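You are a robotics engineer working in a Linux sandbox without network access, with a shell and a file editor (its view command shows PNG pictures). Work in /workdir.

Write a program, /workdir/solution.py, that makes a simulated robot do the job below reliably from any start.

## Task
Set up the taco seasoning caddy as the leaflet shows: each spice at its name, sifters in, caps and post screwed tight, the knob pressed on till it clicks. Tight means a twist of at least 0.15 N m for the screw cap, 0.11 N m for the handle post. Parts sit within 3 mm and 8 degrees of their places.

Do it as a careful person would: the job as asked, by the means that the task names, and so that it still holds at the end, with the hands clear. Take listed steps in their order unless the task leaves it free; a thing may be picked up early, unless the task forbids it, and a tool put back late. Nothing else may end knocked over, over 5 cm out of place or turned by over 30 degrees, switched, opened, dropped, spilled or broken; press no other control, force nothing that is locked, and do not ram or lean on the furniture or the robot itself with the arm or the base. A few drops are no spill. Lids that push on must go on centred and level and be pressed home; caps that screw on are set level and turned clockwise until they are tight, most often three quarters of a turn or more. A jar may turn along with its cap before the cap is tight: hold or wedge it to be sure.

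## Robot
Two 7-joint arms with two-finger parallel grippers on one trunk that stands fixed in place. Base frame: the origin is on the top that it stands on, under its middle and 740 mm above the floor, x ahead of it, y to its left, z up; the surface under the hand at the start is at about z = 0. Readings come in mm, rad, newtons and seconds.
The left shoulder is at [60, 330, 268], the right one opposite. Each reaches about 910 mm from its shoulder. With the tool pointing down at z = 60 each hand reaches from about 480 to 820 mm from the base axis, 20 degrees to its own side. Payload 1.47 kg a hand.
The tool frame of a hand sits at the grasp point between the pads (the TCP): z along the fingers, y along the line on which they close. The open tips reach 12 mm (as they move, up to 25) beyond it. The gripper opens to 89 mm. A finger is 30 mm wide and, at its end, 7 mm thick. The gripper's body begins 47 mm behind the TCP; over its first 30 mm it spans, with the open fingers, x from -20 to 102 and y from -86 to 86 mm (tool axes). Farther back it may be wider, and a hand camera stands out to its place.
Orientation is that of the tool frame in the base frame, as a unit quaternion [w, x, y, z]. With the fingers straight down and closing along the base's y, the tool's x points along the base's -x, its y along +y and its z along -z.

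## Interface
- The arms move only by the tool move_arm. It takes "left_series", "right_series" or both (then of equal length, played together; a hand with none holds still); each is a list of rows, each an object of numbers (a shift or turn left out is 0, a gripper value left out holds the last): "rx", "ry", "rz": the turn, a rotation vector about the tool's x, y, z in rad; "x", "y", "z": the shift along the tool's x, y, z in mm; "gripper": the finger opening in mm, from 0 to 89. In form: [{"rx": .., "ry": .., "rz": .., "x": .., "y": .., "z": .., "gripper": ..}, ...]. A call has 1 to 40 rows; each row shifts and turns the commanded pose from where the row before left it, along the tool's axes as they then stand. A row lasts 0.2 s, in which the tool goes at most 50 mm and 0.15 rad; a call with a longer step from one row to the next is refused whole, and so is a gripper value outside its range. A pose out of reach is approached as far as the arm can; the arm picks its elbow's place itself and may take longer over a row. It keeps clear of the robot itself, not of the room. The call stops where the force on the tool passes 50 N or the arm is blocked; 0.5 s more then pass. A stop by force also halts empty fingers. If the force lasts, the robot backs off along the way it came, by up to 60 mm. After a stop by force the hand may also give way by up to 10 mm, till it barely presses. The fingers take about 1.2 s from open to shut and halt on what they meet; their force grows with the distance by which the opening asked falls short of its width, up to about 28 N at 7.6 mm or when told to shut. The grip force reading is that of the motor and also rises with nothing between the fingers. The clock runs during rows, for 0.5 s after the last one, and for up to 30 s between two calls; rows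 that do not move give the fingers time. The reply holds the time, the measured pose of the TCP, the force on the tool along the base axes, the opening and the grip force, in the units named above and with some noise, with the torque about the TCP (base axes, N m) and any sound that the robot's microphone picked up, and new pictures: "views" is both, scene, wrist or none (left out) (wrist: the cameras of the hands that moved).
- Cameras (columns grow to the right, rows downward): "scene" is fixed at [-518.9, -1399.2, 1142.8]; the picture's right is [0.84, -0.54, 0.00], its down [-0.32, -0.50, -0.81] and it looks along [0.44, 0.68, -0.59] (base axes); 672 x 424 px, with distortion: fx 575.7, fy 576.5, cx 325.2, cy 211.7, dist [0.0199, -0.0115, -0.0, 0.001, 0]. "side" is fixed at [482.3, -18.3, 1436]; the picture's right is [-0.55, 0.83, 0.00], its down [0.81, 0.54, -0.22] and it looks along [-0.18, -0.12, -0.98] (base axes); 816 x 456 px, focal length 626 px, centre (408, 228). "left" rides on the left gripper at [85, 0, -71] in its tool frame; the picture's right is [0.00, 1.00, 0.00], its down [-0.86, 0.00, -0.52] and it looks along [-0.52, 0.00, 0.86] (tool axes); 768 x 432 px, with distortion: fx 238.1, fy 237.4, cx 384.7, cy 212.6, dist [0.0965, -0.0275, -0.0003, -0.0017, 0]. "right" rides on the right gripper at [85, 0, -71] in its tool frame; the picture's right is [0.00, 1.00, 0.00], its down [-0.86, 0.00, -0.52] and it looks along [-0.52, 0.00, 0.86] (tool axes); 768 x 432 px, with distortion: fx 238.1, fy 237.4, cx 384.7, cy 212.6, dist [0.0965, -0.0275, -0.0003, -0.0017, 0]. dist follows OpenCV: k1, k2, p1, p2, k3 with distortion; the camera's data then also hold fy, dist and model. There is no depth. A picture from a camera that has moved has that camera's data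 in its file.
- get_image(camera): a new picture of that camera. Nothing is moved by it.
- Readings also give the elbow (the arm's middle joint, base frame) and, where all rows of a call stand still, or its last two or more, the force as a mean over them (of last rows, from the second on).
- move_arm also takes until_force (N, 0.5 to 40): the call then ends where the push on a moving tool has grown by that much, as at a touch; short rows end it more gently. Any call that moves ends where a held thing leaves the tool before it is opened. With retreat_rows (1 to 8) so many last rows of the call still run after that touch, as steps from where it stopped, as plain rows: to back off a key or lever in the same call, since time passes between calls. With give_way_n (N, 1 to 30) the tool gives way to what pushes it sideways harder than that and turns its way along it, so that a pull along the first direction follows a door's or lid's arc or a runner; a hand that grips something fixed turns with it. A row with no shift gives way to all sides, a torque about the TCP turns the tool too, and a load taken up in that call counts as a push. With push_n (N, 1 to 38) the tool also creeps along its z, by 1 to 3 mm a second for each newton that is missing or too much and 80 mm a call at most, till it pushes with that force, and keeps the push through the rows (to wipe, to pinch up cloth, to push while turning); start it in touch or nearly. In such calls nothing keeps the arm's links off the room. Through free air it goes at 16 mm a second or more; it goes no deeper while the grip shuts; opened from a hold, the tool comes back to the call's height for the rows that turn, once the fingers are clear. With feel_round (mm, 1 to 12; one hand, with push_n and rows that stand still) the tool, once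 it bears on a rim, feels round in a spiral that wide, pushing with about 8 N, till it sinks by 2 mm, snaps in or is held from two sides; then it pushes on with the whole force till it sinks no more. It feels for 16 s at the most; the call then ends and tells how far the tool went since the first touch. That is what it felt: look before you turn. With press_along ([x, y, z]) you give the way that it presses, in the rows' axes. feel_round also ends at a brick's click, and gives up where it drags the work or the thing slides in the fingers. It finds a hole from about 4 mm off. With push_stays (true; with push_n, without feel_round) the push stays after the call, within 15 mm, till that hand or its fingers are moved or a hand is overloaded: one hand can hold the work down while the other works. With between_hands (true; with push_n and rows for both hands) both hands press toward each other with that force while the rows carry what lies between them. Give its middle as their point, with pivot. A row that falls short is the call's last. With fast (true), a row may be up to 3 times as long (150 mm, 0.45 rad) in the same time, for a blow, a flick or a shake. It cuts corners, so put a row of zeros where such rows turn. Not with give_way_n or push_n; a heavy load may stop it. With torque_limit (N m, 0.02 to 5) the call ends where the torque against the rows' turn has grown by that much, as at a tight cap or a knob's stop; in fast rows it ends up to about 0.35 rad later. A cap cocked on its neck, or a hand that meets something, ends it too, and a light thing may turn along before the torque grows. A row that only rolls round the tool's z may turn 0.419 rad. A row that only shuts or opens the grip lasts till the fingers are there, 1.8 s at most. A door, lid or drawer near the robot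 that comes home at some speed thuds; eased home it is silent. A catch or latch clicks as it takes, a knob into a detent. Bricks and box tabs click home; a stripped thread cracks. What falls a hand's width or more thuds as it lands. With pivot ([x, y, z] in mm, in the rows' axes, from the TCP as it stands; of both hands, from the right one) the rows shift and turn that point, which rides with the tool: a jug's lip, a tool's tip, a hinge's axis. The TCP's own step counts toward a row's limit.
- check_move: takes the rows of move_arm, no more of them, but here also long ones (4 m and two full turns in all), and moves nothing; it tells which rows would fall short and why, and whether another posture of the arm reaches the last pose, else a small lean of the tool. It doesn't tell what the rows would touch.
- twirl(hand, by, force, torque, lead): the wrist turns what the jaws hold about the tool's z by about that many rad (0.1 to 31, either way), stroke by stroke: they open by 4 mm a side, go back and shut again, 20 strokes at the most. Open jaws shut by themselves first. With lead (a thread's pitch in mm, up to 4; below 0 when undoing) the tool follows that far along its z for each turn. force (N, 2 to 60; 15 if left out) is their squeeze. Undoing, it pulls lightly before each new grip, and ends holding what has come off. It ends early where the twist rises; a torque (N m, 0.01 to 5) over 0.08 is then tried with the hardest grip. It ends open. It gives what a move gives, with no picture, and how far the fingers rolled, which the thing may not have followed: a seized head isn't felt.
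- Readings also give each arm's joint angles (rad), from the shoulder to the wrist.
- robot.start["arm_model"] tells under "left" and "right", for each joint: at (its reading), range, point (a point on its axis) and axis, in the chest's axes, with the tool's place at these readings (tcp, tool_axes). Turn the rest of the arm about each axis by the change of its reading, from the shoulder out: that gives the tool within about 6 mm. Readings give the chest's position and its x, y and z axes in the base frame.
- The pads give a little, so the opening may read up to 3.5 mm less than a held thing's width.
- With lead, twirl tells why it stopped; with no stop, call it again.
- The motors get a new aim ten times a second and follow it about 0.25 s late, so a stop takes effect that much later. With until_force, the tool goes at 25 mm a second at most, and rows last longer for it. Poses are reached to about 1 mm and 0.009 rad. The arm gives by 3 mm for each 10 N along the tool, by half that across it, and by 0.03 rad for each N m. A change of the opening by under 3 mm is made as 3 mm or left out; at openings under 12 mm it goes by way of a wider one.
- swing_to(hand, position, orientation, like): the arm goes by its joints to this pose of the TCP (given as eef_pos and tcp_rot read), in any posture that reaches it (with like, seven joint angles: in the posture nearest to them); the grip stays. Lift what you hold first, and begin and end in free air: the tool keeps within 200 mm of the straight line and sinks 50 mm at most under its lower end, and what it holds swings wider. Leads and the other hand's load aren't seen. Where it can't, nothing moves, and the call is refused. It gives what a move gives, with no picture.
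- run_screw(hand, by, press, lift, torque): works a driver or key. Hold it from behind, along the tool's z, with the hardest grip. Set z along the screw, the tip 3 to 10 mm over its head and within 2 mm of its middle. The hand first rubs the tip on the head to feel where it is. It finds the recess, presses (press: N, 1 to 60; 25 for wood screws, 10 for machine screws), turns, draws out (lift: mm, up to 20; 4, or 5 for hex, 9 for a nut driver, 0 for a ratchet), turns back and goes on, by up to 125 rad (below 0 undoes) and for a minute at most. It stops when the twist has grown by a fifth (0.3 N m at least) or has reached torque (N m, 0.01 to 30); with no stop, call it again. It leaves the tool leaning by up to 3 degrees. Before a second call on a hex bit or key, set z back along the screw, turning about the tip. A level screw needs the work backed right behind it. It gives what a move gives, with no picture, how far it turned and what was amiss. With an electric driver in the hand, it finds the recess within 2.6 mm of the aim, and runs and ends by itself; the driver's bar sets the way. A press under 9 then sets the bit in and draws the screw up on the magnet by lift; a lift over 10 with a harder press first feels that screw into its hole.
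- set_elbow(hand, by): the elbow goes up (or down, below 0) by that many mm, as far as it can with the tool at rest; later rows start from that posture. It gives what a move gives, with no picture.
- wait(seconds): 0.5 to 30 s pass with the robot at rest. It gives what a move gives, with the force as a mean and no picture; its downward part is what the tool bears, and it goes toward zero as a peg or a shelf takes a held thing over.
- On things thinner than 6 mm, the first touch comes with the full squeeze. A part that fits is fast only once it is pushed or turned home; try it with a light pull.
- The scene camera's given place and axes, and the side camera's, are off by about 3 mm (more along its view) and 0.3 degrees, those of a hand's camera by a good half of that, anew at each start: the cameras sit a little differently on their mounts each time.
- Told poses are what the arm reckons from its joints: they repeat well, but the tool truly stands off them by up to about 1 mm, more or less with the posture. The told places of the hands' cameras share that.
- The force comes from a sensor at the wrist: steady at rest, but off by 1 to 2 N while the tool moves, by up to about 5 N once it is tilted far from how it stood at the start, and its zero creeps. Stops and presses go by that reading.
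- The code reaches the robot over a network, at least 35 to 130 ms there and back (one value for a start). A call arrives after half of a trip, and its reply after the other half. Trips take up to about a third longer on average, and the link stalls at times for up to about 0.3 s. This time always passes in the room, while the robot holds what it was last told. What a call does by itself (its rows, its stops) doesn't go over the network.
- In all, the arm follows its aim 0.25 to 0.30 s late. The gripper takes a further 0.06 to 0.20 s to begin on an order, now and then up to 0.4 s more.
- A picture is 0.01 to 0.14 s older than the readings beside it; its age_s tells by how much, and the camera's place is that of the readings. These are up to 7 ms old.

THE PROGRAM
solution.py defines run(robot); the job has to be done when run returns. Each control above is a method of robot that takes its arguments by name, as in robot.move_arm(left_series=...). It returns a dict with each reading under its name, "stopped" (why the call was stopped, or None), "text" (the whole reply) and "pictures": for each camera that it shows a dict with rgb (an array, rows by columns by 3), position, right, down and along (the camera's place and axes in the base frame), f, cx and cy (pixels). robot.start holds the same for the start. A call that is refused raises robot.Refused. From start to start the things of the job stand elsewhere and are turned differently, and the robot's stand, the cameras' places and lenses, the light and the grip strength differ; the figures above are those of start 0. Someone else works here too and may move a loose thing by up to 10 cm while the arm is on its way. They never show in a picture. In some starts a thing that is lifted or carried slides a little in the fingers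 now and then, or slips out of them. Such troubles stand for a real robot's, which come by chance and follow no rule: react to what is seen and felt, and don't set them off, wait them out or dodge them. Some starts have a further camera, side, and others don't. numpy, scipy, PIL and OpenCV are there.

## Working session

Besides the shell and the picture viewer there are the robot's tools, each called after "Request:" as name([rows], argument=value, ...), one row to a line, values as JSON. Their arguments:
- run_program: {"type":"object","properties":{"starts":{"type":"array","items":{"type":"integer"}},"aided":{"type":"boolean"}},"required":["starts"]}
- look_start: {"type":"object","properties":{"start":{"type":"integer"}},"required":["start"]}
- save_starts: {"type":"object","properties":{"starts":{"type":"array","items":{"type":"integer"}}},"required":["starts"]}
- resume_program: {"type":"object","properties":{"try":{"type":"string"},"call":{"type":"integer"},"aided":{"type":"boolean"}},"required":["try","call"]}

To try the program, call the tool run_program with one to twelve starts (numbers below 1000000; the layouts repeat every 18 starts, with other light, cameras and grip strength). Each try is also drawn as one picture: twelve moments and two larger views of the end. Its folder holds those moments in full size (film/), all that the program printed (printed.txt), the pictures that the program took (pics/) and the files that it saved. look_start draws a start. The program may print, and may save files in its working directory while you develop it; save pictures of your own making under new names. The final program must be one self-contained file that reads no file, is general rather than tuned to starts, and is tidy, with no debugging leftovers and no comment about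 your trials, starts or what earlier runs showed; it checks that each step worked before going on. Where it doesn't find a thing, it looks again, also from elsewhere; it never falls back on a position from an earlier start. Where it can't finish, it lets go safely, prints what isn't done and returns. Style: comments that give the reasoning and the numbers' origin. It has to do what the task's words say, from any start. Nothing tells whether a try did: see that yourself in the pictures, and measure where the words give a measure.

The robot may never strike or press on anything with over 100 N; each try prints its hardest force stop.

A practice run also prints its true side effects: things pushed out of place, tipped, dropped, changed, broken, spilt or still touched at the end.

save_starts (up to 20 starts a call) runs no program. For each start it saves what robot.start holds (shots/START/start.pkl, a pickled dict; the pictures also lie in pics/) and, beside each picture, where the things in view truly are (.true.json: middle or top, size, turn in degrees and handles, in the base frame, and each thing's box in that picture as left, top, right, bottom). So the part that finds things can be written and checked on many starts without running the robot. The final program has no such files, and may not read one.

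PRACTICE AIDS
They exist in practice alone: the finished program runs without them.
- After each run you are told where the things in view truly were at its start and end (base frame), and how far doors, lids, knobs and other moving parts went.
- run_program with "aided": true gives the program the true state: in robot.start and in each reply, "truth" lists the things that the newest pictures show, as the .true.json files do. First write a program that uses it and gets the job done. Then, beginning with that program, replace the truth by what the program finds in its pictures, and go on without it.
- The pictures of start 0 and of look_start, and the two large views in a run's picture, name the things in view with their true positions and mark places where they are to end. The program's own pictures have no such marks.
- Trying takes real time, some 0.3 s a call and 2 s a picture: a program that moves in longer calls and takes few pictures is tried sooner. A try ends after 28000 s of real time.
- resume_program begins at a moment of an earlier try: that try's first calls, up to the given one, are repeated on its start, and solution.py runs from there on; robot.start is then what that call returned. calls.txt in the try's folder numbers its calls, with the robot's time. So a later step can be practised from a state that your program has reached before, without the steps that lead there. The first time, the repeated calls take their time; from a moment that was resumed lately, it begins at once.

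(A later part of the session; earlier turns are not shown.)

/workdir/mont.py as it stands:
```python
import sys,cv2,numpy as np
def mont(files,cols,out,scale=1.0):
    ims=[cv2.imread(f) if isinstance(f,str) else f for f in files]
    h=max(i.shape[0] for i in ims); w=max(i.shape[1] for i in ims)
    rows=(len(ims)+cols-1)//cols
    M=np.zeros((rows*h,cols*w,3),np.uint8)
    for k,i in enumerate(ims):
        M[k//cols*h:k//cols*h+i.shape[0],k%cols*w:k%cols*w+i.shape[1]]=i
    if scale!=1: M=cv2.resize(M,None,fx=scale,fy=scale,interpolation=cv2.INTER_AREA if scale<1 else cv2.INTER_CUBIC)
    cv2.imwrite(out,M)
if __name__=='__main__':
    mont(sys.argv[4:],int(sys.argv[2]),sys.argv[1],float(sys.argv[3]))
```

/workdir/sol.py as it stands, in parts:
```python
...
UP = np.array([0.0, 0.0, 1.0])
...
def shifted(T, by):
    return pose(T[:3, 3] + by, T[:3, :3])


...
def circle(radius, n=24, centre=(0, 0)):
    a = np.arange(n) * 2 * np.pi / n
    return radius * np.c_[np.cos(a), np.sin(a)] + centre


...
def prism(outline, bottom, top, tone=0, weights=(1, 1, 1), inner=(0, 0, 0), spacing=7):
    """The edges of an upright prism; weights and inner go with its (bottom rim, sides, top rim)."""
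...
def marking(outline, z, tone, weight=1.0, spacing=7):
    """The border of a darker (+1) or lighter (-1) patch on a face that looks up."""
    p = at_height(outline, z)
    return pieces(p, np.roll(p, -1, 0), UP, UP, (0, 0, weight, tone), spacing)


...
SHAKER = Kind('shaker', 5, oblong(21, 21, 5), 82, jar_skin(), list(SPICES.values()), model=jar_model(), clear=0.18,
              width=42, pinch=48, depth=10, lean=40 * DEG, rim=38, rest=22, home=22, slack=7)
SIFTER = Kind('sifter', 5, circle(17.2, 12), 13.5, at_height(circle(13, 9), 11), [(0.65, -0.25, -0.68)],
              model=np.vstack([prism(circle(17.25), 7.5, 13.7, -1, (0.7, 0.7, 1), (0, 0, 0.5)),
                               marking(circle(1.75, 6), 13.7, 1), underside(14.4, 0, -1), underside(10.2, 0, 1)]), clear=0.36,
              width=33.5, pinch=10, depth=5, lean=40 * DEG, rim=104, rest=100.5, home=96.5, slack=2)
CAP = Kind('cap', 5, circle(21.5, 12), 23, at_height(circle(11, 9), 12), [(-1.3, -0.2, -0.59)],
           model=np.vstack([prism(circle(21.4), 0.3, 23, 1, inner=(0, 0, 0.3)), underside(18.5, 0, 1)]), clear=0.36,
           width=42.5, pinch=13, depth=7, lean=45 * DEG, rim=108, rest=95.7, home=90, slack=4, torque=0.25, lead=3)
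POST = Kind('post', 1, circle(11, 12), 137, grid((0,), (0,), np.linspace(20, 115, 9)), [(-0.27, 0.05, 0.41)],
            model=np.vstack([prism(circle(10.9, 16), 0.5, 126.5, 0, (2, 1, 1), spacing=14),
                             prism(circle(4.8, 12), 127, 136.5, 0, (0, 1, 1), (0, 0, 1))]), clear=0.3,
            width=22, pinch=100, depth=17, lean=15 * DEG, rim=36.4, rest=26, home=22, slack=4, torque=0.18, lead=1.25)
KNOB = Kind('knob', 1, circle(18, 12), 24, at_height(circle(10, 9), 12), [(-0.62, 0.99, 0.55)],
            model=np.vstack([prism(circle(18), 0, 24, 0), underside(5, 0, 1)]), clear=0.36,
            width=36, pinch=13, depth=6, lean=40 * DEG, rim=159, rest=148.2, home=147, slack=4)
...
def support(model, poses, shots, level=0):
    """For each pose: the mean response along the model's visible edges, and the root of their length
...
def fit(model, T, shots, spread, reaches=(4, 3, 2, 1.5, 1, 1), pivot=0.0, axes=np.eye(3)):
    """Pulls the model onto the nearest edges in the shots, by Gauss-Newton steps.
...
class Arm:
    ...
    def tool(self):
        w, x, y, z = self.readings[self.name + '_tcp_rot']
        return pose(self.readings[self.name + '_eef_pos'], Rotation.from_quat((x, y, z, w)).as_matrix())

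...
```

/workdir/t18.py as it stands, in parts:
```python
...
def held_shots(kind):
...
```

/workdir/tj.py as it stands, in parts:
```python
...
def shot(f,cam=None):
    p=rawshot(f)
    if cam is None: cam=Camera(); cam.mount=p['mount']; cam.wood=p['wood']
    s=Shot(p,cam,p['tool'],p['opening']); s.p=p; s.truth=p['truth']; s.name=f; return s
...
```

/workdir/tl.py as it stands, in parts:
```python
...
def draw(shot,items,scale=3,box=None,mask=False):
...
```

```bash
cd /workdir; cat src/80_work.py src/90_job.py
```

```text
# ---------------------------------------------------------------- handling the parts

class Slot:
    """A place on the caddy that takes one part."""

    def __init__(self, room, kind, name, place, below=None):
        self.room, self.kind, self.name, self.place, self.below = room, kind, name, place, below
        self.part, self.done, self.tries = None, False, 0

    def seats(self, height):
        """The poses of a part in this slot with its foot at that height, one for each spin."""
        T = self.room.caddy @ self.place
        return [pose((*T[:2, 3], height), T[:3, :3] @ about_z(spin)) for spin in spins(self.kind)]

    @property
    def beside(self):
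        """The parts that this one goes onto."""
        return [self.below.part] + self.below.beside if self.below else []

    def fill(self, part, height):
        self.part, part.T = part, self.seats(height)[0]
        self.room.mounted[part] = np.linalg.inv(self.room.caddy) @ part.T
        if part not in self.room.parts:
            self.room.parts.append(part)

    def empty(self):
        self.room.mounted.pop(self.part, None)
        self.part = None


def squared(kind, grasp):
    """Shutting the fingers centres a part between the pads and turns it square to them."""
    axis, across = unit(grasp[:3, 2] * (1, 0, 1)), np.array([0, 1, 0])
    pinch = apply(grasp, kind.pinch * UP) * (1, 0, 1)
    return pose(pinch - kind.pinch * axis, np.c_[np.cross(across, axis), across, axis])


class Worker:
    """The steps that touch a part. Each raises Trouble if it did not work."""

    def __init__(self, arm, room, scout, planner):
        self.arm, self.room, self.scout, self.planner = arm, room, scout, planner

    def plan(self, part, slot, near=None):
        return self.planner.grasp(self.arm, part, slot.seats(part.kind.rest), slot.beside, near)

    def pick(self, part, slot, plan):
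        """Looks at the part from close by, grasps and lifts it. Tells whether it can go straight in."""
        arm, scout, kind = self.arm, self.scout, part.kind
        scout.doubts.append(Part(kind, part.T))
        for _ in range(3):
            T, play, straight = plan
            hover = backed(T, approach(kind))
            high = scout.lifted(arm, hover)
            # The first picture is taken from 80 mm aside: two lines of sight fix the height.
            aside = [shifted(high, about_z(bearing(T[:, 0]))[:, :2] @ (-50, way * 60)) for way in (-1, 1)]
            aside.sort(key=lambda A: abs(norm(A[:2, 3] - arm.base) - 380))
            shots = scout.visit(arm, aside + [high], 1)
            if not shots:
                raise Trouble(f'the hand cannot get over the {part.name}')
            arm.move(high, hover, opening=kind.width + play)
            shots.append(arm.look())
            scout.refit(part, shots)
            plan = self.plan(part, slot, T)
            if plan is None:
                raise Trouble(f'there is no way to grasp the {part.name}')
            if norm(turn_vector(plan[0][:3, :3] @ T[:3, :3].T)) < 0.4:
                break
        else:
            raise Trouble(f'the pose of the {part.name} is unclear')
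        T, play, straight = plan
        arm.move(backed(T, approach(kind) - 10), opening=kind.width + play)
        self.reach_in(T, part)
        scout.refit(part, shots + [arm.look()])
        self.take_hold(part)
        scout.doubts.pop()
        arm.move(shifted(arm.aim, 25 * UP), step=12)
        return straight

    def reach_in(self, T, part):
        if self.arm.feel((T - self.arm.aim)[:3, 3], 5):
            raise Trouble(f'the fingers met something on their way to the {part.name}')

    def take_hold(self, part):
        arm = self.arm
        arm.grip(0)
        if abs(arm.opening - part.kind.width) > 3.5:
            raise Trouble(f'the fingers shut to {arm.opening:.0f} mm, which is not the width of the {part.name}')
        arm.held = part, squared(part.kind, np.linalg.inv(arm.tool) @ part.T)

    def shove(self, part):
        """Pushes a part that cannot be grasped away from what hems it in."""
        arm, scout = self.arm, self.scout
        scout.doubts.append(Part(part.kind, part.T))
        scout.refit(part, scout.views(arm, part.centre) or [arm.look()])
        scout.doubts.pop()
        plan = self.planner.shove(arm, part)
        if plan is None:
            raise Trouble(f'there is no way to push the {part.name} free')
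        T, stroke = plan
        scout.travel(arm, scout.lifted(arm, backed(T, 80)))
        arm.move(backed(T, 80), opening=0)
        self.reach_in(T, part)
        arm.feel(stroke, 6)
        arm.move(shifted(arm.aim, -0.1 * stroke))

    def foot(self):
        return (self.arm.tool @ self.arm.held[1])[:3, 3]

    def carry(self, goals):
        """Takes the held part to the first of these tool poses that can be reached."""
        arm = self.arm
        part, grasp = arm.held
        balls = np.vstack([hand_balls(part.kind.width), held_balls(part, grasp)])
        for goal in goals:
            for _ in range(3):
                way = self.planner.route(arm, goal, balls, self.room.things([part]) + self.room.ground())
                if way is None:
                    break
                try:
                    return arm.move(*way)
                except FellShort:
                    # The arm is folded too tightly this near its foot; higher up it has more room.
                    arm.move(shifted(arm.aim, 25 * UP))
        raise NoWay(f'there is no free way for the {part.name}')

    def check_slide(self, shot):
        """A carried part may have slid down between the pads."""
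        arm = self.arm
        part, grasp = arm.held
        T = arm.tool @ grasp
        fits = np.array([fit(part.kind.model, shifted(T, -d * UP), [shot], (0, 0, 3))[0] for d in (0, 3, 6, 9)])
        mean = support(part.kind.model, np.array([*fits, T]), [shot])[0]
        best = fits[mean[:-1].argmax()]
        if T[2, 3] - best[2, 3] > 1.5 and mean.max() > 1.15 * mean[-1]:
            T = best
        arm.held, part.T = (part, np.linalg.inv(arm.tool) @ T), T

    def let_go(self):
        arm = self.arm
        part, grasp = arm.held
        part.T, arm.held = arm.tool @ grasp, None
        arm.grip(part.kind.width + 9)
        arm.move(backed(arm.aim, approach(part.kind)), step=15)

    def lay_down(self):
        """Sets the held part on a free place of the table; if there is no way to one, right where it is."""
        arm = self.arm
        part, grasp = arm.held
        try:
            self.carry(shifted(T, 20 * UP) for T in self.planner.put_downs(arm, part, grasp, tips(part.kind)))
        except NoWay:
            pass
        arm.feel(-(apply(arm.aim @ grasp, part.kind.hull)[:, 2].min() + 6) * UP, 3)
        self.let_go()

    def free_hand(self):
        """Puts down what the hand holds, if anything, and lifts it clear."""
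        arm = self.arm
        if arm.held:
            arm.move(shifted(arm.aim, 20 * UP), step=10)
            return self.lay_down()
        if arm.shut:
            arm.grip(0)
            if arm.opening > 6:     # something that slipped still hangs in the fingers
                arm.feel(-(arm.aim[2, 3] - 30) * UP, 3)
        arm.grip(min(89, arm.opening + 12))
        if arm.aim[2, 3] < SAFE - 5:
            arm.move(shifted(arm.aim, 60 * UP), step=15)

    def insert(self, slot):
        """Brings the held part over its slot and feels it in."""
        arm, kind = self.arm, slot.kind
        goals = self.planner.settings(arm, *arm.held, slot.seats(kind.rest), slot.beside, gap=-2)
        self.carry([shifted(T, (kind.rim + 14 - kind.rest) * UP) for T in goals])
        shot = arm.look()
        self.check_slide(shot)
        if not self.scout.follow_caddy([shot]):
            raise Trouble('the caddy is not where it was')
        part, grasp = arm.held
        seat = max(slot.seats(kind.rim + 8), key=lambda T: T[:3, 0] @ part.T[:3, 0])
        arm.heard = ''
        # Feeling round finds a hole from 3 mm off; the ring of further tries widens that to 6.
        for offset in np.vstack([np.zeros(2), circle(3.5, 5)]):
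            arm.move(shifted(seat @ np.linalg.inv(grasp), (*offset, 0)), step=5)
            arm.feel((kind.rest - kind.rim - 12) * UP, 6 if kind is SHAKER else 4)
            # A cap passes the sifter first and the neck next, and may catch on each.
            last = np.inf
            while kind.rest + kind.slack < self.foot()[2] < last - 1.5:
                last = self.foot()[2]
                arm.push([{}] * 3, 8, feel_round=3)
                arm.ease(8)
            if self.foot()[2] <= kind.rest + kind.slack:
                return
            arm.move(shifted(arm.aim, (kind.rim + 5 - self.foot()[2]) * UP), step=5)
        raise Trouble(f'the {part.name} does not go in')

    def start_thread(self, torque):
        """Turns the held part clockwise about its own axis as far as the wrist goes, pressing lightly."""
        arm = self.arm
        axis = pose(self.foot())
        angles = np.arange(0.14, 2.2 - arm.sense * arm.joints[6], 0.14)
        turned = [axis @ pose(R=about_z(-a)) @ np.linalg.inv(axis) @ arm.aim for a in angles]
        arm.push(arm.rows(turned, 30)[:40], 6, torque_limit=torque)
        arm.aim = arm.tool

    def tool_over(self, slot, height, opening, roll):
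        """A pose straight above the slot, with the last joint as near to that angle as the room allows."""
        rated = []
        for seat in slot.seats(height):
            T = pointing(seat[:3, 3], bearing(seat[:, 0]))
            joints = self.arm.solve(T)
            if joints is not None:
                least = clearance(hand_balls(opening), T, self.room.things([slot.part, *slot.beside]))[0]
                rated.append((abs(joints[6] - roll) + max(0, 6 - least), T))
        if not rated:
            raise Trouble(f'the {slot.name} is out of reach')
        return min(rated, key=lambda r: r[0])[1]

    def press(self, slot):
        """Presses a sifter or the knob home with the fingertips, 14 mm apart."""
        arm, kind = self.arm, slot.kind
        T = self.tool_over(slot, kind.home + kind.height + finger_reach(14), 14, arm.joints[6])

        def is_home():
            return 'snap' in arm.heard if kind is KNOB else arm.tool[2, 3] < T[2, 3] + 1.2

        self.scout.travel(arm, shifted(T, 45 * UP))
        arm.move(shifted(T, 15 * UP), step=6, opening=14)
        if not arm.feel(-20 * UP, 4):
            raise Trouble(f'the {slot.name} is not to be felt')
        # The arm bends outwards under the load; giving way sideways keeps that from tipping the work.
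        arm.play([{}] * 12, push_n=38, give_way_n=2)
        if not is_home():
            arm.play([{'z': 1}] * 4 + [{}] * 3)     # 7 N more, still under the robot's stop at 50
        home = is_home()
        arm.ease(38)
        arm.move(shifted(arm.aim, 45 * UP), step=8, opening=50)
        if not home:
            raise Trouble(f'the {slot.name} has not gone home')

    def screw(self, slot):
        """Grasps a cap or the post straight from above and turns it till it is tight."""
        arm, kind, part = self.arm, slot.kind, slot.part
        T = self.tool_over(slot, part.T[2, 3] + kind.pinch + finger_reach(kind.width) - kind.depth, kind.width + 12,
                           -2 * arm.sense)
        self.scout.travel(arm, backed(T, approach(kind)))
        arm.grip(kind.width + 12)
        self.reach_in(T, part)
        self.take_hold(part)
        if kind is CAP:
            self.start_thread(kind.torque)
        arm.held = None
        reply = arm.call('twirl', hand=arm.name, by=25, force=20, torque=kind.torque, lead=kind.lead)
        arm.aim, arm.shut = arm.tool, False
        arm.move(backed(arm.aim, approach(kind)), step=15)
        if 'rose to the torque' not in reply['text']:
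            raise Trouble(f'the {slot.name} did not come tight')

    def sitting(self, slot, shots):
        """The part that the pictures show sitting straight in the slot, or None."""
        kind = slot.kind
        self.scout.follow_caddy(shots)
        there = slot.seats(kind.rest)[0]
        for shot in shots:
            shot.hide(self.room.blinds([p for p in self.room.parts if p.kind is kind and norm((p.T - there)[:3, 3]) < 20]))
        found = best_fit(kind, [slot.seats(z)[0] for z in {kind.rest, kind.home}], shots, lean=0.05)
        off = (found.T - there)[:3, 3]
        seen = found.quality > 0.8 * kind.clear and found.rating > 4.5
        return found if seen and norm(off[:2]) < 3 and off[2] < kind.slack + 1 and tilt(found.T) < 6 * DEG else None

    def inspect(self, slot):
        """Looks at the slot from where the hand is, and once more from another side."""
        arm, point = self.arm, apply(slot.seats(slot.kind.rest)[0], slot.kind.middle)
        turned = wrap(bearing(arm.aim[:, 0]) - bearing(point[:2] - arm.base)) / DEG
        angles = sorted((-100, -50, 0, 50, 100), key=lambda a: abs(abs(a - turned) - 90))
        found = self.sitting(slot, [arm.look()] + self.scout.views(arm, point, angles, 1))
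        if found is None:
            raise Trouble(f'the {slot.name} does not sit right')
        return found.T[2, 3]

    def fasten(self, slot):
        kind = slot.kind
        if kind in (SIFTER, KNOB):
            self.press(slot)
        elif kind in (CAP, POST):
            self.screw(slot)
            if self.inspect(slot) > kind.home + 2.5:
                raise Trouble(f'the {slot.name} binds before it is down')
        slot.fill(slot.part, kind.home)
        slot.done = True

# ---------------------------------------------------------------- the job

class Job:
    def __init__(self, robot):
        readings = dict(robot.start)
        self.left, self.right = self.arms = [Arm(robot, name, readings) for name in ('left', 'right')]
        self.room = Room(self.arms)
        self.scout, self.planner = Scout(self.room), Planner(self.room)
        self.workers = {arm: Worker(arm, self.room, self.scout, self.planner) for arm in self.arms}
        self.kinds = {self.left: (SHAKER, POST), self.right: (SIFTER, CAP, KNOB)}   # what lies on each side
        self.slots = []
        self.arm, self.slot = self.left, None       # the ones at work

    def use(self, arm):
        """Only one arm is over the table at a time."""
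        if arm is not self.arm:
            self.scout.park(self.arm)
            self.arm = arm
        return self.workers[arm]

    def survey(self):
        scout, room, scans = self.scout, self.room, {}
        for arm in sorted(self.arms, key=lambda a: a.side * a.aim[1, 3]):
            arm.move(pointing((340, arm.side * 450, 280), bearing(arm.aim[:, 0])))
        for arm in self.arms:
            self.use(arm)
            scans[arm] = scout.scan(arm)
            learn_wood(arm.camera, scans[arm])
        scout.find_furniture(scans[self.left] + scans[self.right])
        close = []
        for arm in self.arms[::-1]:
            self.use(arm)
            close += scout.calibrate(arm)
        pockets, _ = read_pockets(room.caddy, close)
        for spice, k in pockets.items():
            shaker = Slot(room, SHAKER, spice, POCKETS[k])
            sifter = Slot(room, SIFTER, 'sifter of ' + spice, POCKETS[k], shaker)
            self.slots += [shaker, sifter, Slot(room, CAP, 'cap of ' + spice, POCKETS[k], sifter)]
        post = Slot(room, POST, 'post', np.eye(4))
        self.slots += [post, Slot(room, KNOB, 'knob', np.eye(4), post)]
        for arm in self.arms:
            scout.take_stock(scans[arm], self.kinds[arm], [arm.side])
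        room.pegs = [cylinder(part.T, 3, 0, 10) for part in room.parts if part.kind is POST and tilt(part.T) < 0.1]

    def todo(self, kind):
        return sorted((s for s in self.slots if s.kind is kind and not s.done), key=lambda s: s.tries)

    def options(self, kind):
        """Yields open slots, each with a part and an arm for it. What gave trouble, tilts or lies comes last."""
        slots = self.todo(kind)
        loose = [p for p in self.room.parts if p.kind is kind and p not in self.room.mounted]
        pairs = [(s, p) for s in slots for p in loose if p.name == s.name] if kind is SHAKER else [(slots[0], p) for p in loose]
        pairs.sort(key=lambda sp: (sp[0].tries, tilt(sp[1].T) > 0.1, tilt(sp[1].T) > 0.8))
        for arm in sorted(self.arms, key=lambda a: kind not in self.kinds[a]):
            for slot, part in pairs:
                # An arm works on its own side and on the caddy, never under the other arm.
                if arm.side * (part.centre[1] - self.room.caddy[1, 3]) > -150:
                    yield slot, part, arm

    def choose(self, kind):
        """The first of the options that has a grasp, with that grasp."""
        for slot, part, arm in self.options(kind):
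            plan = self.workers[arm].plan(part, slot)
            if plan:
                return slot, part, arm, plan
        return None

    def make_room(self, kind):
        """Nothing can be grasped: pushes a part into the open, if one can be pushed."""
        self.todo(kind)[0].tries += 2
        for self.slot, part, arm in self.options(kind):
            if self.planner.shove(arm, part):
                self.use(arm).shove(part)
                raise Trouble(f'the {part.name} was pushed into the open')
        raise Trouble(f'no {kind.name} is to be found or grasped')

    def advance(self, kind):
        """Gets one more part of this kind into its slot and fastens it."""
        slot = next((s for s in self.todo(kind) if s.part), None)
        if slot is None:
            choice = self.choose(kind)
            if choice is None:
                self.search_all(kind)
                choice = self.choose(kind)
            if choice is None:
                return self.make_room(kind)
            slot, part, arm, plan = choice
        self.slot = slot
        slot.tries += 1
        if slot.part is None:
            worker = self.use(arm)
            if not worker.pick(part, slot, plan):
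                worker.lay_down()
                raise Trouble(f'the {part.name} was set down for a better grasp')
            worker.insert(slot)
            if kind is POST:
                worker.start_thread(kind.torque)
            worker.let_go()
            slot.fill(part, worker.inspect(slot))
        self.workers[self.arm].fasten(slot)

    def look_again(self, kind):
        """After any trouble: empties the hand, sees what the slot holds, and where all loose parts are."""
        arm, scout, slot = self.arm, self.scout, self.slot
        worker = self.workers[arm]
        worker.free_hand()
        shots = [arm.look()] + scout.views(arm, arm.tool[:3, 3] * (1, 1, 0)) + scout.scan(arm)
        scout.refind_caddy(shots)
        if slot and not slot.done:
            close = scout.views(arm, apply(slot.seats(slot.kind.rest)[0], slot.kind.middle)) or [arm.look()]
            found = worker.sitting(slot, close)
            slot.empty()
            if found:
                found.name = slot.name if slot.kind is SHAKER else found.name
                slot.fill(found, found.T[2, 3])
            shots += close
        scout.take_stock(shots, [k for k in KINDS if k is kind or k in self.kinds[arm]], [arm.side])

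    def search_all(self, kind):
        """Looks over the whole table with both hands, from other places than before."""
        shots = []
        for arm in sorted(self.arms, key=lambda a: a is not self.arm):
            self.use(arm)
            shots += self.scout.scan(arm, 230) + self.scout.scan(arm, 450)
            shots += self.scout.views(arm, self.room.caddy[:3, 3] + 100 * UP, (-100, 0, 100))
        self.scout.take_stock(shots, [kind], [1, -1])

    def run(self):
        """The leaflet's order: shakers, sifters, caps, post, knob."""
        self.survey()
        for kind in KINDS:
            upset = False
            while self.todo(kind):
                try:
                    if upset:
                        self.look_again(kind)
                    upset = False
                    self.advance(kind)
                except Trouble as trouble:
                    self.todo(kind)[-1].tries += upset
                    if self.todo(kind)[-1].tries > 8:
                        raise
                    print(f'{trouble}; looking again')
                    upset = True

    def leave(self):
        self.workers[self.arm].free_hand()
        self.scout.park(self.arm)


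def run(robot):
    job = Job(robot)
    for step in (job.run, job.leave):
        try:
            step()
        except Trouble as trouble:
            print(f'Stopped: {trouble}')
    missing = [slot.name for slot in job.slots if not slot.done] if job.slots else ['everything']
    print('Not done: ' + ', '.join(missing) if missing else 'The caddy is set up.')
```

```bash
cd /workdir; cat dev.py devexp.py tj.py t19.py t18.py t14.py lv.sh build.sh ed.py
```

```text
# ================================================================ DEV ONLY
import sys, time, pickle, traceback, os, functools
_real_run = run
_st = dict(n=0, truth=None, job=None, t=0, pics=0)
np.set_printoptions(suppress=True, linewidth=220, precision=1)
def L(*a): print(f"[{_st['n']} {_st['t']:.0f}s]", *a, flush=True)
class _Logged:
    def __init__(s, r): s.r = r; s.start = r.start; s.Refused = r.Refused
    def __getattr__(s, name):
        def f(**kw):
            _st['n'] += 1
            try: rep = getattr(s.r, name)(**kw)
            except s.r.Refused as e:
                L('REFUSED', name, e, kw.get('position'), kw.get('like')); raise
            if name == 'get_image':
                _st['truth'] = rep.get('truth'); _st['pics'] += 1
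                h = kw['camera']; p = dict(rep['pictures'][h]); p['rgb'] = cv2.imencode('.png', p['rgb'], [cv2.IMWRITE_PNG_COMPRESSION, 1])[1]
                job = _st['job']; arm = job.left if h == 'left' else job.right
                p.update(solids=[[q.__dict__ for q in l] for l in (job.room.fixed, job.room.mats.values())], leaflet=job.room.leaflet, joints=arm.joints, hand=h, tool=arm.tool, opening=arm.opening, truth=rep.get('truth'), mount=arm.camera.mount, wood=arm.camera.wood, caddy=job.room.caddy,
                         held=arm.held and (arm.held[0].name, arm.held[1]), parts=[(q.kind.name, q.name, q.T, q in job.room.mounted) for q in job.room.parts])
                pickle.dump(p, open(f"s{_st['n']:04d}.pkl", 'wb'))
                return rep
            _st['t'] = rep['t']
            h = kw.get('hand') or ('left' if 'left_series' in kw else 'right')
            extra = [l for l in rep['text'].split('\n') if not l.startswith(('t:', 'left_', 'right_', 'chest', 'left joints', 'right joints'))]
            extra = ' '.join(extra).replace("the force on the tool changed by as much as was asked; the commanded pose now lies on the row's line, as far along as the tool got", 'TOUCH')
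            opts = {k: v for k, v in kw.items() if k not in ('left_series', 'right_series', 'hand', 'position', 'orientation', 'like')}
            n = len(kw.get(h + '_series', []))
            L('   .', h[0], name[:5], n or '', opts or '', rep[h + '_eef_pos'], 'F', rep[h + '_wrist_force'], 'w', rep[h + '_gripper_width'], 'j3,7', rep[h + '_joint angles'][2::4], extra)
            return rep
        return f
def _near(part):
    key = {'shaker': 'shaker', 'sifter': 'sifter', 'cap': 'cap', 'post': 'post'}.get(part.kind.name)
    c = [t for t in (_st['truth'] or []) if key and key in t['name']]
    if not c: return ''
    t = min(c, key=lambda t: norm(part.centre - t['centre']))
    return f"err {part.centre - t['centre']} {t['name'].split()[0]} tilt {t['tilt']}"
def _hook(cls, name, after):
    old = getattr(cls, name)
    def new(self, *a, **k):
        t0 = time.process_time()
        try: r = old(self, *a, **k)
        except Trouble as e:
            if not getattr(e, 'told', 0): L('TROUBLE in', name, e); e.told = 1
            raise
        dt = time.process_time() - t0
        msg = after(self, r, *a, **k)
        if msg: L(name, msg, f'({dt:.1f}s)' if dt > 1 else '')
        return r
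    setattr(cls, name, new)
def _c(room): return f'{room.caddy[:2, 3].round(2).tolist()} {bearing(room.caddy[:, 0]) / DEG:.2f}'
def _plan(p): return None if p is None else f"at {p[0][:3, 3]} yaw {bearing(p[0][:, 0]) / DEG:.0f} slant {180 - tilt(p[0]) / DEG:.0f} play {p[1]} straight {p[2]}"
_hook(Scout, 'refit', lambda s, r, part, shots: f"{part.name} {part.centre} tilt {tilt(part.T) / DEG:.1f} q {part.quality:.2f} last {support(part.kind.model, part.T[None], shots[-1:])[0][0]:.2f} {_near(part)}"
      + (f' tints {(part.tints(shots) * 100).round()}' if part.kind is SHAKER else ''))
_hook(Scout, 'follow_caddy', lambda s, r, shots: f"{r} {_c(s.room)} q {support(CADDY, s.room.caddy[None], shots)[0][0]:.2f}")
_hook(Scout, 'calibrate', lambda s, r, arm: f"{arm.name} {_c(s.room)} q {support(CADDY, s.room.caddy[None], r)[0][0]:.2f} {arm.camera.mount[:3, 3]}")
_hook(Scout, 'take_stock', lambda s, r, shots, kinds, sides: ' '.join(f"{p.name[:4]}{p.centre.round().astype(int).tolist()}/{tilt(p.T) / DEG:.0f}/r{p.rating:.0f}".replace(' ', '') for p in s.room.parts if p.kind in kinds and p not in s.room.mounted) + '.')
_hook(Job, 'choose', lambda s, r, *a: f"== {r[0].name}: {r[1].name} {r[1].centre} {r[2].name} {_plan(r[3])}" if r else 'NONE')
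_hook(Worker, 'take_hold', lambda s, r, part: f"{part.name} foot {s.arm.held[1][:3, 3]} lean {lean_of(s.arm.held[1]) / DEG:.1f}")
_hook(Worker, 'check_slide', lambda s, r, shot: f"foot {s.arm.held[1][:3, 3]} q {support(s.arm.held[0].kind.model, s.arm.held[0].T[None], [shot])[0][0]:.2f} {_near(s.arm.held[0])}")
_hook(Worker, 'insert', lambda s, r, slot: f"{slot.kind.name} foot at {s.foot() - slot.seats(slot.kind.rest)[0][:3, 3]}")
_old_best = best_fit
def best_fit(kind, seeds, shots, *a, **k):
    p = _old_best(kind, seeds, shots, *a, **k)
    f = sys._getframe(1)
    if f.f_code.co_name == 'sitting':
        L('seat', f.f_back.f_code.co_name, f.f_back.f_back.f_code.co_name, kind.name, 'off', (p.T - f.f_locals['there'])[:3, 3], f'tilt {tilt(p.T) / DEG:.1f} q {p.quality:.2f} rating {p.rating:.1f} n {len(shots)}', _near(p))
    return p
for _n in ('pick', 'press', 'screw', 'carry', 'inspect', 'fasten', 'free_hand'): _hook(Worker, _n, lambda *a, **k: None)
for _n in ('look_again', 'advance', 'survey', 'search_all', 'leave'): _hook(Job, _n, lambda *a, **k: None)
_old_read = read_pockets
def read_pockets(c, shots):
    r = _old_read(c, shots); L('read_pockets', [round(bearing((c @ POCKETS[k])[:, 0]) / DEG / 36) % 10 for k in r[0].values()] == [5, 9, 7, 1, 3], round(r[1], 2)); return r
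_old_init = Job.__init__
def _init(self, robot): _st['job'] = self; _old_init(self, robot)
Job.__init__ = _init
def run(robot):
    out = sys.stdout; sys.stdout = open('log.txt', 'w'); t0 = time.time()
    try: _real_run(_Logged(robot))
    except BaseException: traceback.print_exc(file=sys.stdout)
    L('END', f'cpu {time.process_time():.0f} real {time.time() - t0:.0f} pics {_st["pics"]} MB {__import__("resource").getrusage(0).ru_maxrss // 1024}')
    sys.stdout.flush(); sys.stdout = out
    lines = open('log.txt').read().split('\n')
    print(' | '.join(l[:90] for l in lines[-3:]), 'troubles', sum('TROUBLE' in l for l in lines))

if os.path.exists('/workdir/devexp.py'): exec(open('/workdir/devexp.py').read())
# starts >= 1000: mini job with deliberate drops
_k = int(os.getcwd().split('start')[-1])
_rng = np.random.default_rng(_k)
if _k >= 1000:
    _old_survey = Job.survey
    def _survey(self):
        _old_survey(self); keep = list(_rng.choice(list(SPICES), 2, replace=False))
        self.slots = [s for s in self.slots if s.kind in (POST, KNOB) or s.name.split()[-1] in keep]
    Job.survey = _survey
    _old_insert = Worker.insert; _dropped = {}
    def _insert(self, slot):
        arm, kind = self.arm, slot.kind
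        if _dropped.get(kind, 0) >= 1: return _old_insert(self, slot)
        _dropped[kind] = _dropped.get(kind, 0) + 1
        part, grasp = arm.held
        for _ in range(200):
            spots = self.planner.free_spots(arm, part); p = spots[_rng.integers(len(spots))] * (1, 1, 0)
            p[0] = min(p[0], 430)
            lean = _rng.choice([-50, -45, 50, 60]) * DEG
            T = pointing(p + (_rng.uniform(110, 140) + 70 * (kind is POST)) * UP, _rng.uniform(0, 6.3), lean)
            if arm.solve(T) is None or not self.scout.is_free([T], 20): continue
            try: self.carry([T]); break
            except NoWay: pass
        arm.held = None; arm.grip(kind.width + 20); arm.play([{}] * 8)
        L('DROPPED', part.name, T[:3, 3], lean / DEG)
        raise Trouble('dev drop')
    Worker.insert = _insert
if _k >= 2000:
    Job.survey = _old_survey; Worker.insert = _old_insert
    def _run(self):
        self.survey(); room = self.room
        for arm in (self.left, self.right):
            w = self.use(arm); self.slot = None
            parts = [p for p in room.parts if p.kind in self.kinds[arm]]
            parts.sort(key=lambda p: p.kind is not POST)
            for part in parts:
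                slot = Slot(room, part.kind, 'x', POCKETS[0] if part.kind not in (POST, KNOB) else np.eye(4))
                try:
                    plan = w.plan(part, slot)
                    if not plan: continue
                    w.pick(part, slot, plan)
                    for _ in range(200):
                        p = np.array([_rng.uniform(200, 450), room.caddy[1, 3] + arm.side * _rng.uniform(120, 400), 0])
                        lean = _rng.choice([-50, -45, -40, 45, 50, 60]) * DEG
                        T = pointing(p + (_rng.uniform(90, 170) + 60 * (part.kind is POST)) * UP, _rng.uniform(0, 6.3), lean)
                        if arm.solve(T, roll=2) is None or not self.scout.is_free([T], 20): continue
                        try: w.carry([T]); break
                        except NoWay: pass
                    arm.held = None; arm.grip(part.kind.width + 20); room.parts.remove(part)
                except Trouble:
                    arm.held = None
                try: w.free_hand()
                except Trouble: pass
            L('SCAN', arm.name); shots = self.scout.scan(arm)
            seen = {}
            for f in sorted(os.listdir('.')):
                pass
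            L('VIEWS', arm.name)
            for x in (240, 420):
                for y in (170, 330):
                    self.scout.views(arm, np.array([x, room.caddy[1, 3] + arm.side * y, 0]))
            L('ENDVIEWS', arm.name)
        self.slots = []
    Job.run = _run
# rebuild a Job offline from a dev run's shot file
from tl import *
import types, os, re
def rawshot(f):
    p=pickle.load(open(f,'rb')); p['rgb']=cv2.imdecode(p['rgb'],cv2.IMREAD_COLOR); return p
def shot(f,cam=None):
    p=rawshot(f)
    if cam is None: cam=Camera(); cam.mount=p['mount']; cam.wood=p['wood']
    s=Shot(p,cam,p['tool'],p['opening']); s.p=p; s.truth=p['truth']; s.name=f; return s
def set_tool(job,h,T,q=None,opening=None):
    arm=job.left if h=='left' else job.right; x,y,z,w=Rotation.from_matrix(T[:3,:3]).as_quat()
    arm.readings[h+'_eef_pos']=T[:3,3]; arm.readings[h+'_tcp_rot']=[w,x,y,z]; arm.aim=T
    arm.readings[h+'_joint angles']=arm.solve(T,roll=3.1) if q is None else q
    if opening is not None: arm.readings[h+'_gripper_width']=opening
    return arm
def job_at(run,n):
    st=pickle.load(open('shots/0/start.pkl','rb')); job=Job(types.SimpleNamespace(start=st,Refused=Exception))
    fs=sorted(glob.glob(run+'/s[0-9]*.pkl')); f=[x for x in fs if int(x[-8:-4])<=n][-1]; p=rawshot(f)
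    if 'solids' in p:
        def mk(d):
            s=Solid.__new__(Solid); s.__dict__.update(d); return s
        job.room.fixed,job.room.mats=[[mk(d) for d in l] for l in p['solids']]; job.room.leaflet=p['leaflet']; job.room.mats=dict(zip((1,-1),job.room.mats))
    else: job.scout.find_furniture([shot(x) for x in fs[:10]])
    job.room.caddy=p['caddy']
    for k,name,T,m in p['parts']:
        part=Part({q.name:q for q in KINDS}[k],T); part.name=name; job.room.parts.append(part)
        if m: job.room.mounted[part]=np.linalg.inv(p['caddy'])@T
    set_tool(job,p['hand'],p['tool'],p.get('joints'),p['opening'])
    return job,p
from t18 import *
top=np.vstack([marking(circle(10.9,24),126.5,0,1,3),prism(circle(4.8,16),127,136.5,0,(0,1,1),(0,0,1),3)])
full=np.vstack([prism(circle(10.9, 16), 0.5, 126.5, 0, (2, 1, 1), (0,0,1), spacing=14), prism(circle(4.8, 12), 127, 136.5, 0, (0, 1, 1), (0, 0, 1))])
ims=[]
for f,q,e in held_shots(POST):
    s=shot(f); T=s.tool@s.p['held'][1]; s.depth[:]=5000
    if 'start27' in f: T=shifted(T,4.9*UP)
    print(f[5:],e)
    for m in (top,full):
        fits=np.array([fit(m,shifted(T,-d*UP),[s],(2,0.5,3,0,0.05),(6,4,3,2,1.5,1),100,s.tool[:3,:3])[0] for d in range(0,45,3)])
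        mean=support(m,fits,[s])[0]; i=mean.argmax()
        print('   ',(mean*100).round().astype(int),'pinch moved',(s.tool[:3,:3].T@(apply(fits[i],100*UP)-apply(T,100*UP))).round(1),'tilt',round(tilt(fits[i])/DEG,1))
    ims.append(cv2.resize(draw(s,[(full,fits[i])],3)[420:1296,1152-190:1152+190],(253,584)))
cv2.imwrite('tmp/a.png',np.hstack(ims))
from tj import *
def held_shots(kind):
    out=[]
    for run in sorted(glob.glob('runs/01[689]_start*')):
        if not os.path.exists(run+'/log.txt'): continue
        k=None
        for l in open(run+'/log.txt'):
            m=re.search(r'take_hold (\w+)',l)
            if m: k='shaker' if m.group(1).isupper() else m.group(1)
            m=re.match(r'\[(\d+) \d+s\] check_slide .* q ([-\d.]+)(.*)',l)
            if m and k==kind.name: out.append((f'{run}/s{int(m.group(1)):04d}.pkl',float(m.group(2)),m.group(3)))
    return out
if __name__=='__main__':
    ims=[]
    for f,q,e in held_shots(POST):
        s=shot(f); T=s.tool@s.p['held'][1]; print(f[5:],q,e)
        ims.append(draw(s,[(POST.model,T)],3,mask=True)[420:1080,1152-190:1152+190])
    ims=[cv2.resize(i,(253,440)) for i in ims]
    r2=[]
    for kind,idx in ((SHAKER,(0,1,30)),(SIFTER,(0,20)),(CAP,(0,20)),(KNOB,(0,))):
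        h=sorted(held_shots(kind),key=lambda a:a[1])
        for i in idx:
            f,q,e=h[i]; s=shot(f); T=s.tool@s.p['held'][1]; print(f[5:],q,e)
            r2.append(cv2.resize(draw(s,[(kind.model,T)],3,mask=True)[420:1080,1152-190:1152+190],(253,440)))
    cv2.imwrite('tmp/a.png',np.vstack([np.hstack(ims[:8]),np.hstack(r2)]))
from tj import *
import sys
def stock(run,ns,kinds,side):
    job,p=job_at(run,ns[-1]); cam=Camera(); cam.mount=p['mount']; cam.wood=p['wood']
    shots=[shot(f,cam) for f in sorted(glob.glob(run+'/s[0-9]*.pkl')) if ns[0]<=int(f[-8:-4])<=ns[-1]]
    t=time.time(); job.scout.take_stock(shots,kinds,[side])
    print(run[5:],ns,len(shots),' '.join(f"{p.name[:4]}{p.centre.round().astype(int).tolist()}/{tilt(p.T) / DEG:.0f}/r{p.rating:.0f}q{p.quality*100:.0f}".replace(' ', '') for p in job.room.parts if p.kind in kinds and p not in job.room.mounted),round(time.time()-t))
    print('   truth',' '.join(f"{t['name'][:4]}{np.round(t['centre']).astype(int).tolist()}/{t['tilt']}".replace(' ','') for t in {t['name']:t for s in shots for t in s.truth}.values() if t['centre'][1]*side>0 and abs(t['tilt'])>3))
    return job,shots
if __name__=='__main__':
    stock('runs/018_start1015',(58,74),(SHAKER,POST),1)
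    stock('runs/018_start1015',(120,136),(SHAKER,POST),1)
    stock('runs/018_start1009',(270,288),(SIFTER,CAP,KNOB),-1)
    stock('runs/018_start1009',(496,514),(SIFTER,CAP,KNOB),-1)
#!/bin/bash
# lv.sh run a b [all] : log lines for calls a..b
if [ -n "$4" ]; then awk -F'[][ ]' -v a=$2 -v b=$3 '$2>=a && $2<=b' runs/$1/log.txt | cut -c1-260; else awk -F'[][ ]' -v a=$2 -v b=$3 '$2>=a && $2<=b' runs/$1/log.txt | grep -v '    \. \|follow_caddy True' | cut -c1-230; fi
#!/bin/bash
# ./build.sh -> sol.py ; ./build.sh dev -> solution.py with logging ; ./build.sh final -> clean solution.py
cd /workdir; cat src/[0-9]*.py > sol.py
[ "$1" = dev ] && cat sol.py dev.py > solution.py
[ "$1" = final ] && cp sol.py solution.py
python3 -c "import sol" && python3 -m pyflakes sol.py 2>/dev/null; true
def sub(f,a,b,n=1):
    s=open('src/'+f).read(); assert s.count(a)>=1,(f,a); open('src/'+f,'w').write(s.replace(a,b,n))
def rep(f,a,b,new):
    s=open('src/'+f).read(); i=s.index(a); j=s.index(b,i+1) if b else len(s); open('src/'+f,'w').write(s[:i]+new+s[j:])
```

```bash
cd /workdir; for d in runs/01[4689]_start*; do [ -f $d/log.txt ] || continue; n=$(grep -c take_hold $d/log.txt); echo "== $d holds $n"; grep -B3 "slipped" $d/log.txt | grep -v "looking again" | grep -v "^--" | cut -c1-150 | grep -B2 "TROUBLE" | grep -v "^--" | grep -v TROUBLE | sed 's/F \[.*\] w/w/; s/j3,7 \[[^]]*\]//' ; done 2>/dev/null | head -90
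```

```text
== runs/014_start1 holds 7
== runs/014_start4 holds 25
== runs/014_start6 holds 27
[215 317s]    . r move_ 12 {'push_n': 38, 'give_way_n': 2} [278.2, 2.0, 133.2] w 12.5 j7 -0.091 
[216 318s]    . r move_ 8  [273.8, -6.8, 146.2] w 13.6 j7 -0.098 stopped in row 5 (right hand): the held thing left the tool; the c
[359 517s]    . r move_ 12 {'push_n': 38, 'give_way_n': 2} [327.1, 64.5, 134.1] w 11.2 j7 -0.12 
[360 519s]    . r move_ 8  [321.1, 56.6, 140.3] w 13.6 j7 -0.113 stopped in row 5 (right hand): the held thing left the tool; the 
[387 555s]    . r move_ 12 {'push_n': 38, 'give_way_n': 2} [322.6, 60.9, 132.0] w 16.4 j7 -1.419 
[388 556s]    . r move_ 8  [317.8, 52.9, 146.0] w 14.0 j7 -1.424 stopped in row 6 (right hand): the held thing left the tool; the 
== runs/016_start0 holds 4
== runs/016_start3 holds 5
[139 274s]    . l move_ 3  [108.1, 158.7, 85.8] w 41.9  
[140 278s]    . l move_ 29  [214.6, -20.6, 113.0] w 7.6  stopped in row 12 (left hand): the held thing left the
== runs/016_start5 holds 23
== runs/016_start7 holds 24
== runs/016_start8 holds 4
== runs/018_start0 holds 6
[71 128s]    . l move_ 3  [270.8, 140.2, 94.7] w 35.9  
[72 134s]    . l move_ 28  [306.7, -252.6, 111.3] w 0.0  stopped in row 27 (left hand): the held thing left the
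== runs/018_start1009 holds 18
== runs/018_start1010 holds 5
[139 284s]    . l move_ 3  [568.3, 329.6, 86.8] w 42.0  
[140 286s]    . l move_ 29  [514.0, 305.3, 150.4] w 10.8  stopped in row 7 (left hand): the held thing left th
== runs/018_start1012 holds 2
== runs/018_start1015 holds 2
== runs/018_start3 holds 27
[399 695s]    . r move_ 3  [383.1, -264.0, 61.8] w 42.5  
[400 698s]    . r move_ 17  [392.0, -125.0, 108.8] w 14.4  stopped in row 10 (right hand): the held thing left 
[487 893s]    . r move_ 3  [371.5, -419.3, 54.5] w 41.9  
[488 898s]    . r move_ 35  [259.3, -174.7, 54.9] w 25.9  stopped in row 15 (right hand): the held thing left t
== runs/018_start8 holds 24
== runs/019_start18 holds 26
== runs/019_start20 holds 26
[453 897s]    . l move_ 3  [574.4, 404.7, 61.5] w 22.0  
[454 899s]    . l move_ 20  [566.8, 379.8, 105.3] w 0.0  stopped in row 7 (left hand): the held thing left the t
== runs/019_start2003 holds 14
[235 381s] take_hold cap foot [-6.   0.  39.9] lean -3.6 
[236 382s]    . r move_ 3  [383.9, -371.5, 64.4] w 25.2  stopped in row 3 (right hand): the held thing left the
== runs/019_start2004 holds 15
== runs/019_start2008 holds 14
[67 128s]    . l move_ 3  [178.0, 429.8, 86.0] w 42.0  
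[68 131s]    . l move_ 19  [190.1, 362.3, 118.3] w 22.0  stopped in row 11 (left hand): the held thing left the
== runs/019_start2013 holds 15
[94 166s]    . l move_ 3  [417.8, 487.0, 94.7] w 40.4  
[95 171s]    . l move_ 18  [428.0, 422.0, 133.6] w 36.0  
== runs/019_start27 holds 24
[48 100s] take_hold CHILLI foot [-0.5  0.  62.5] lean -0.0 
[49 101s]    . l move_ 3  [437.2, 244.6, 95.1] w 35.2  stopped in row 3 (left hand): the held thing left the to
[163 256s]    . l move_ 3  [438.7, 245.2, 93.7] w 42.0  
[164 262s]    . l move_ 22  [279.3, 0.2, 114.2] w 0.0  stopped in row 22 (left hand): the held thing left the tool
```

```bash
cd /workdir; cat > t20.py <<'E'
from t18 import *
top=np.vstack([marking(circle(10.9,24),126.5,0,1,3),prism(circle(4.8,16),127,136.5,0,(0,1,1),(0,0,1),3)])
jtop=SHAKER.model
for kind in (SHAKER,CAP,KNOB,SIFTER):
    res=[]
    for f,q,e in held_shots(kind):
        s=shot(f); T=s.tool@s.p['held'][1]
        ds=np.arange(0,min(30,kind.height-kind.pinch+kind.depth),3)
        fits=np.array([fit(kind.model,shifted(T,-d*UP),[s],(0,0,3))[0] for d in ds])
        mean=support(kind.model,np.array([*fits,T]),[s])[0]; i=mean[:-1].argmax()
        d=T[2,3]-fits[i][2,3]; far=[m for m,F in zip(mean,fits) if T[2,3]-F[2,3]>8]
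        res.append((d,mean[i],mean[-1],max(far+[0]),f[5:],e))
    r=np.array([x[:4] for x in res]); print(kind.name,len(r),'ratio far/near',np.sort(r[:,3]/np.maximum(r[:,2],.01))[::-1][:12].round(2))
    for x in res:
        if x[0]>1.5 and x[1]>1.15*x[2]: print('   ',np.round(x[:4],2),*x[4:])
E
python3 t20.py
```

```text
shaker 55 ratio far/near [17.33  3.13  1.37  0.85  0.84  0.84  0.79  0.7   0.69  0.64  0.64  0.64]
    [2.25 0.5  0.08 0.26] 016_start0/s0091.pkl  err [0.6 0.4 1.3] garlic tilt 0 
    [1.85 0.45 0.17 0.23] 016_start7/s0155.pkl  err [ 0.9 -0.5  3.7] paprika tilt 0 
    [ 4.75  0.56 -0.05  0.17] 019_start20/s0091.pkl  err [-0.8 -0.7  0.9] cumin tilt 0 
    [2.41 0.5  0.14 0.12] 019_start27/s0105.pkl  err [ 1.5 -0.7  2.3] cumin tilt 0 
cap 37 ratio far/near [0.7  0.48 0.39 0.38 0.37 0.33 0.31 0.26 0.24 0.24 0.23 0.23]
    [5.68 0.27 0.23 0.02] 019_start20/s0391.pkl  err [-1.1  0.  -4.9] screw tilt 2 
knob 6 ratio far/near [0.2  0.13 0.12 0.07 0.   0.  ]
sifter 37 ratio far/near [0. 0. 0. 0. 0. 0. 0. 0. 0. 0. 0. 0.]
    [5.28 0.16 0.01 0.  ] 018_start8/s0217.pkl  err [-0.1 -0.7 -4.8] sifter tilt 0 
    [6.   0.11 0.01 0.  ] 019_start18/s0347.pkl  err [-0.2  0.8 -9.6] sifter tilt 0 
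```

```bash
cd /workdir; cat tl.py; cat > t21.py <<'E'
from t18 import *
ims=[]
top=np.vstack([marking(circle(10.9,24),126.5,0,1,3),prism(circle(4.8,16),127,136.5,0,(0,1,1),(0,0,1),3)])
h=held_shots(POST)
for f,q,e in (h[0],h[-1]):
    s=shot(f); T=s.tool@s.p['held'][1]
    ims.append(draw(s,[(top,T)],3,mask=True)[520:1296,1152-330:1152+330])
cv2.imwrite('tmp/a.png',np.hstack(ims))
E
python3 t21.py
```

```text
# offline test helpers
import pickle, glob, time, sys
from sol import *
from mont import mont
RUNS=sorted(glob.glob('/workdir/runs/013_start*'))
def tool_of(st,h):
    q=st[h+'_tcp_rot']; return pose(st[h+'_eef_pos'],Rotation.from_quat([*q[1:],q[0]]).as_matrix())
def load(f,cam=None,h=None):
    p=pickle.load(open(f,'rb')); st=p['state']
    if h is None: h=min(('left','right'),key=lambda h:norm(np.array(st[h+'_eef_pos'])-p['position']))
    s=Shot(p,cam or Camera(),tool_of(st,h),st[h+'_gripper_width']); s.truth=p.get('truth'); s.state=st; s.name=f
    return s
def draw(shot,items,scale=3,box=None,mask=False):
    im=cv2.resize(shot.rgb[:,:,::-1],None,fx=scale,fy=scale,interpolation=cv2.INTER_CUBIC)
    im=np.uint8(255*(im/255.)**0.7)
    if mask:
        m=cv2.resize(np.uint8(shot.depth<5000),None,fx=scale,fy=scale,interpolation=cv2.INTER_NEAREST)
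        im[cv2.morphologyEx(m,cv2.MORPH_GRADIENT,np.ones((2,2)))>0]=(255,0,255)
    for model,T in items:
        uv,n,w,c=shot.project(model,(shot.view@T)[None]); r=shot.response(uv,n,c)[0]
        for p,ww,rr in zip(uv[0],w[0],r):
            if ww>0: cv2.circle(im,tuple((((p+.5)*scale-.5)*16).astype(int)),20,(0,255,0) if rr>0.3 else (255,0,0) if rr>0 else (0,0,255),-1,cv2.LINE_AA,4)
    if box is not None:
        c,r=box; u,v=(shot.pixels(c)*scale).astype(int); r=int(r*scale*238/apply(shot.view,c)[2])
        im=cv2.getRectSubPix(im,(2*r,2*r),(float(u),float(v)))
    return im
np.set_printoptions(suppress=True,linewidth=200)
KIND={'shaker':'jar','insert':'sifter','cap':'cap','post':'post'}
def kind_of(t): return KIND[t['name'].split()[-1]]
def tpose(t):
    return pose(np.array(t['centre'],float)-[0,0,t['size'][2]/2],about_z(t['yaw']*DEG))
def cam_of(run,h):
    c=Camera(); c.mount=pickle.load(open('/workdir/tmp/cal.pkl','rb'))[run[-3:],h][0]; return c
KD=dict(jar=SHAKER,sifter=SIFTER,cap=CAP,post=POST,knob=KNOB)
```

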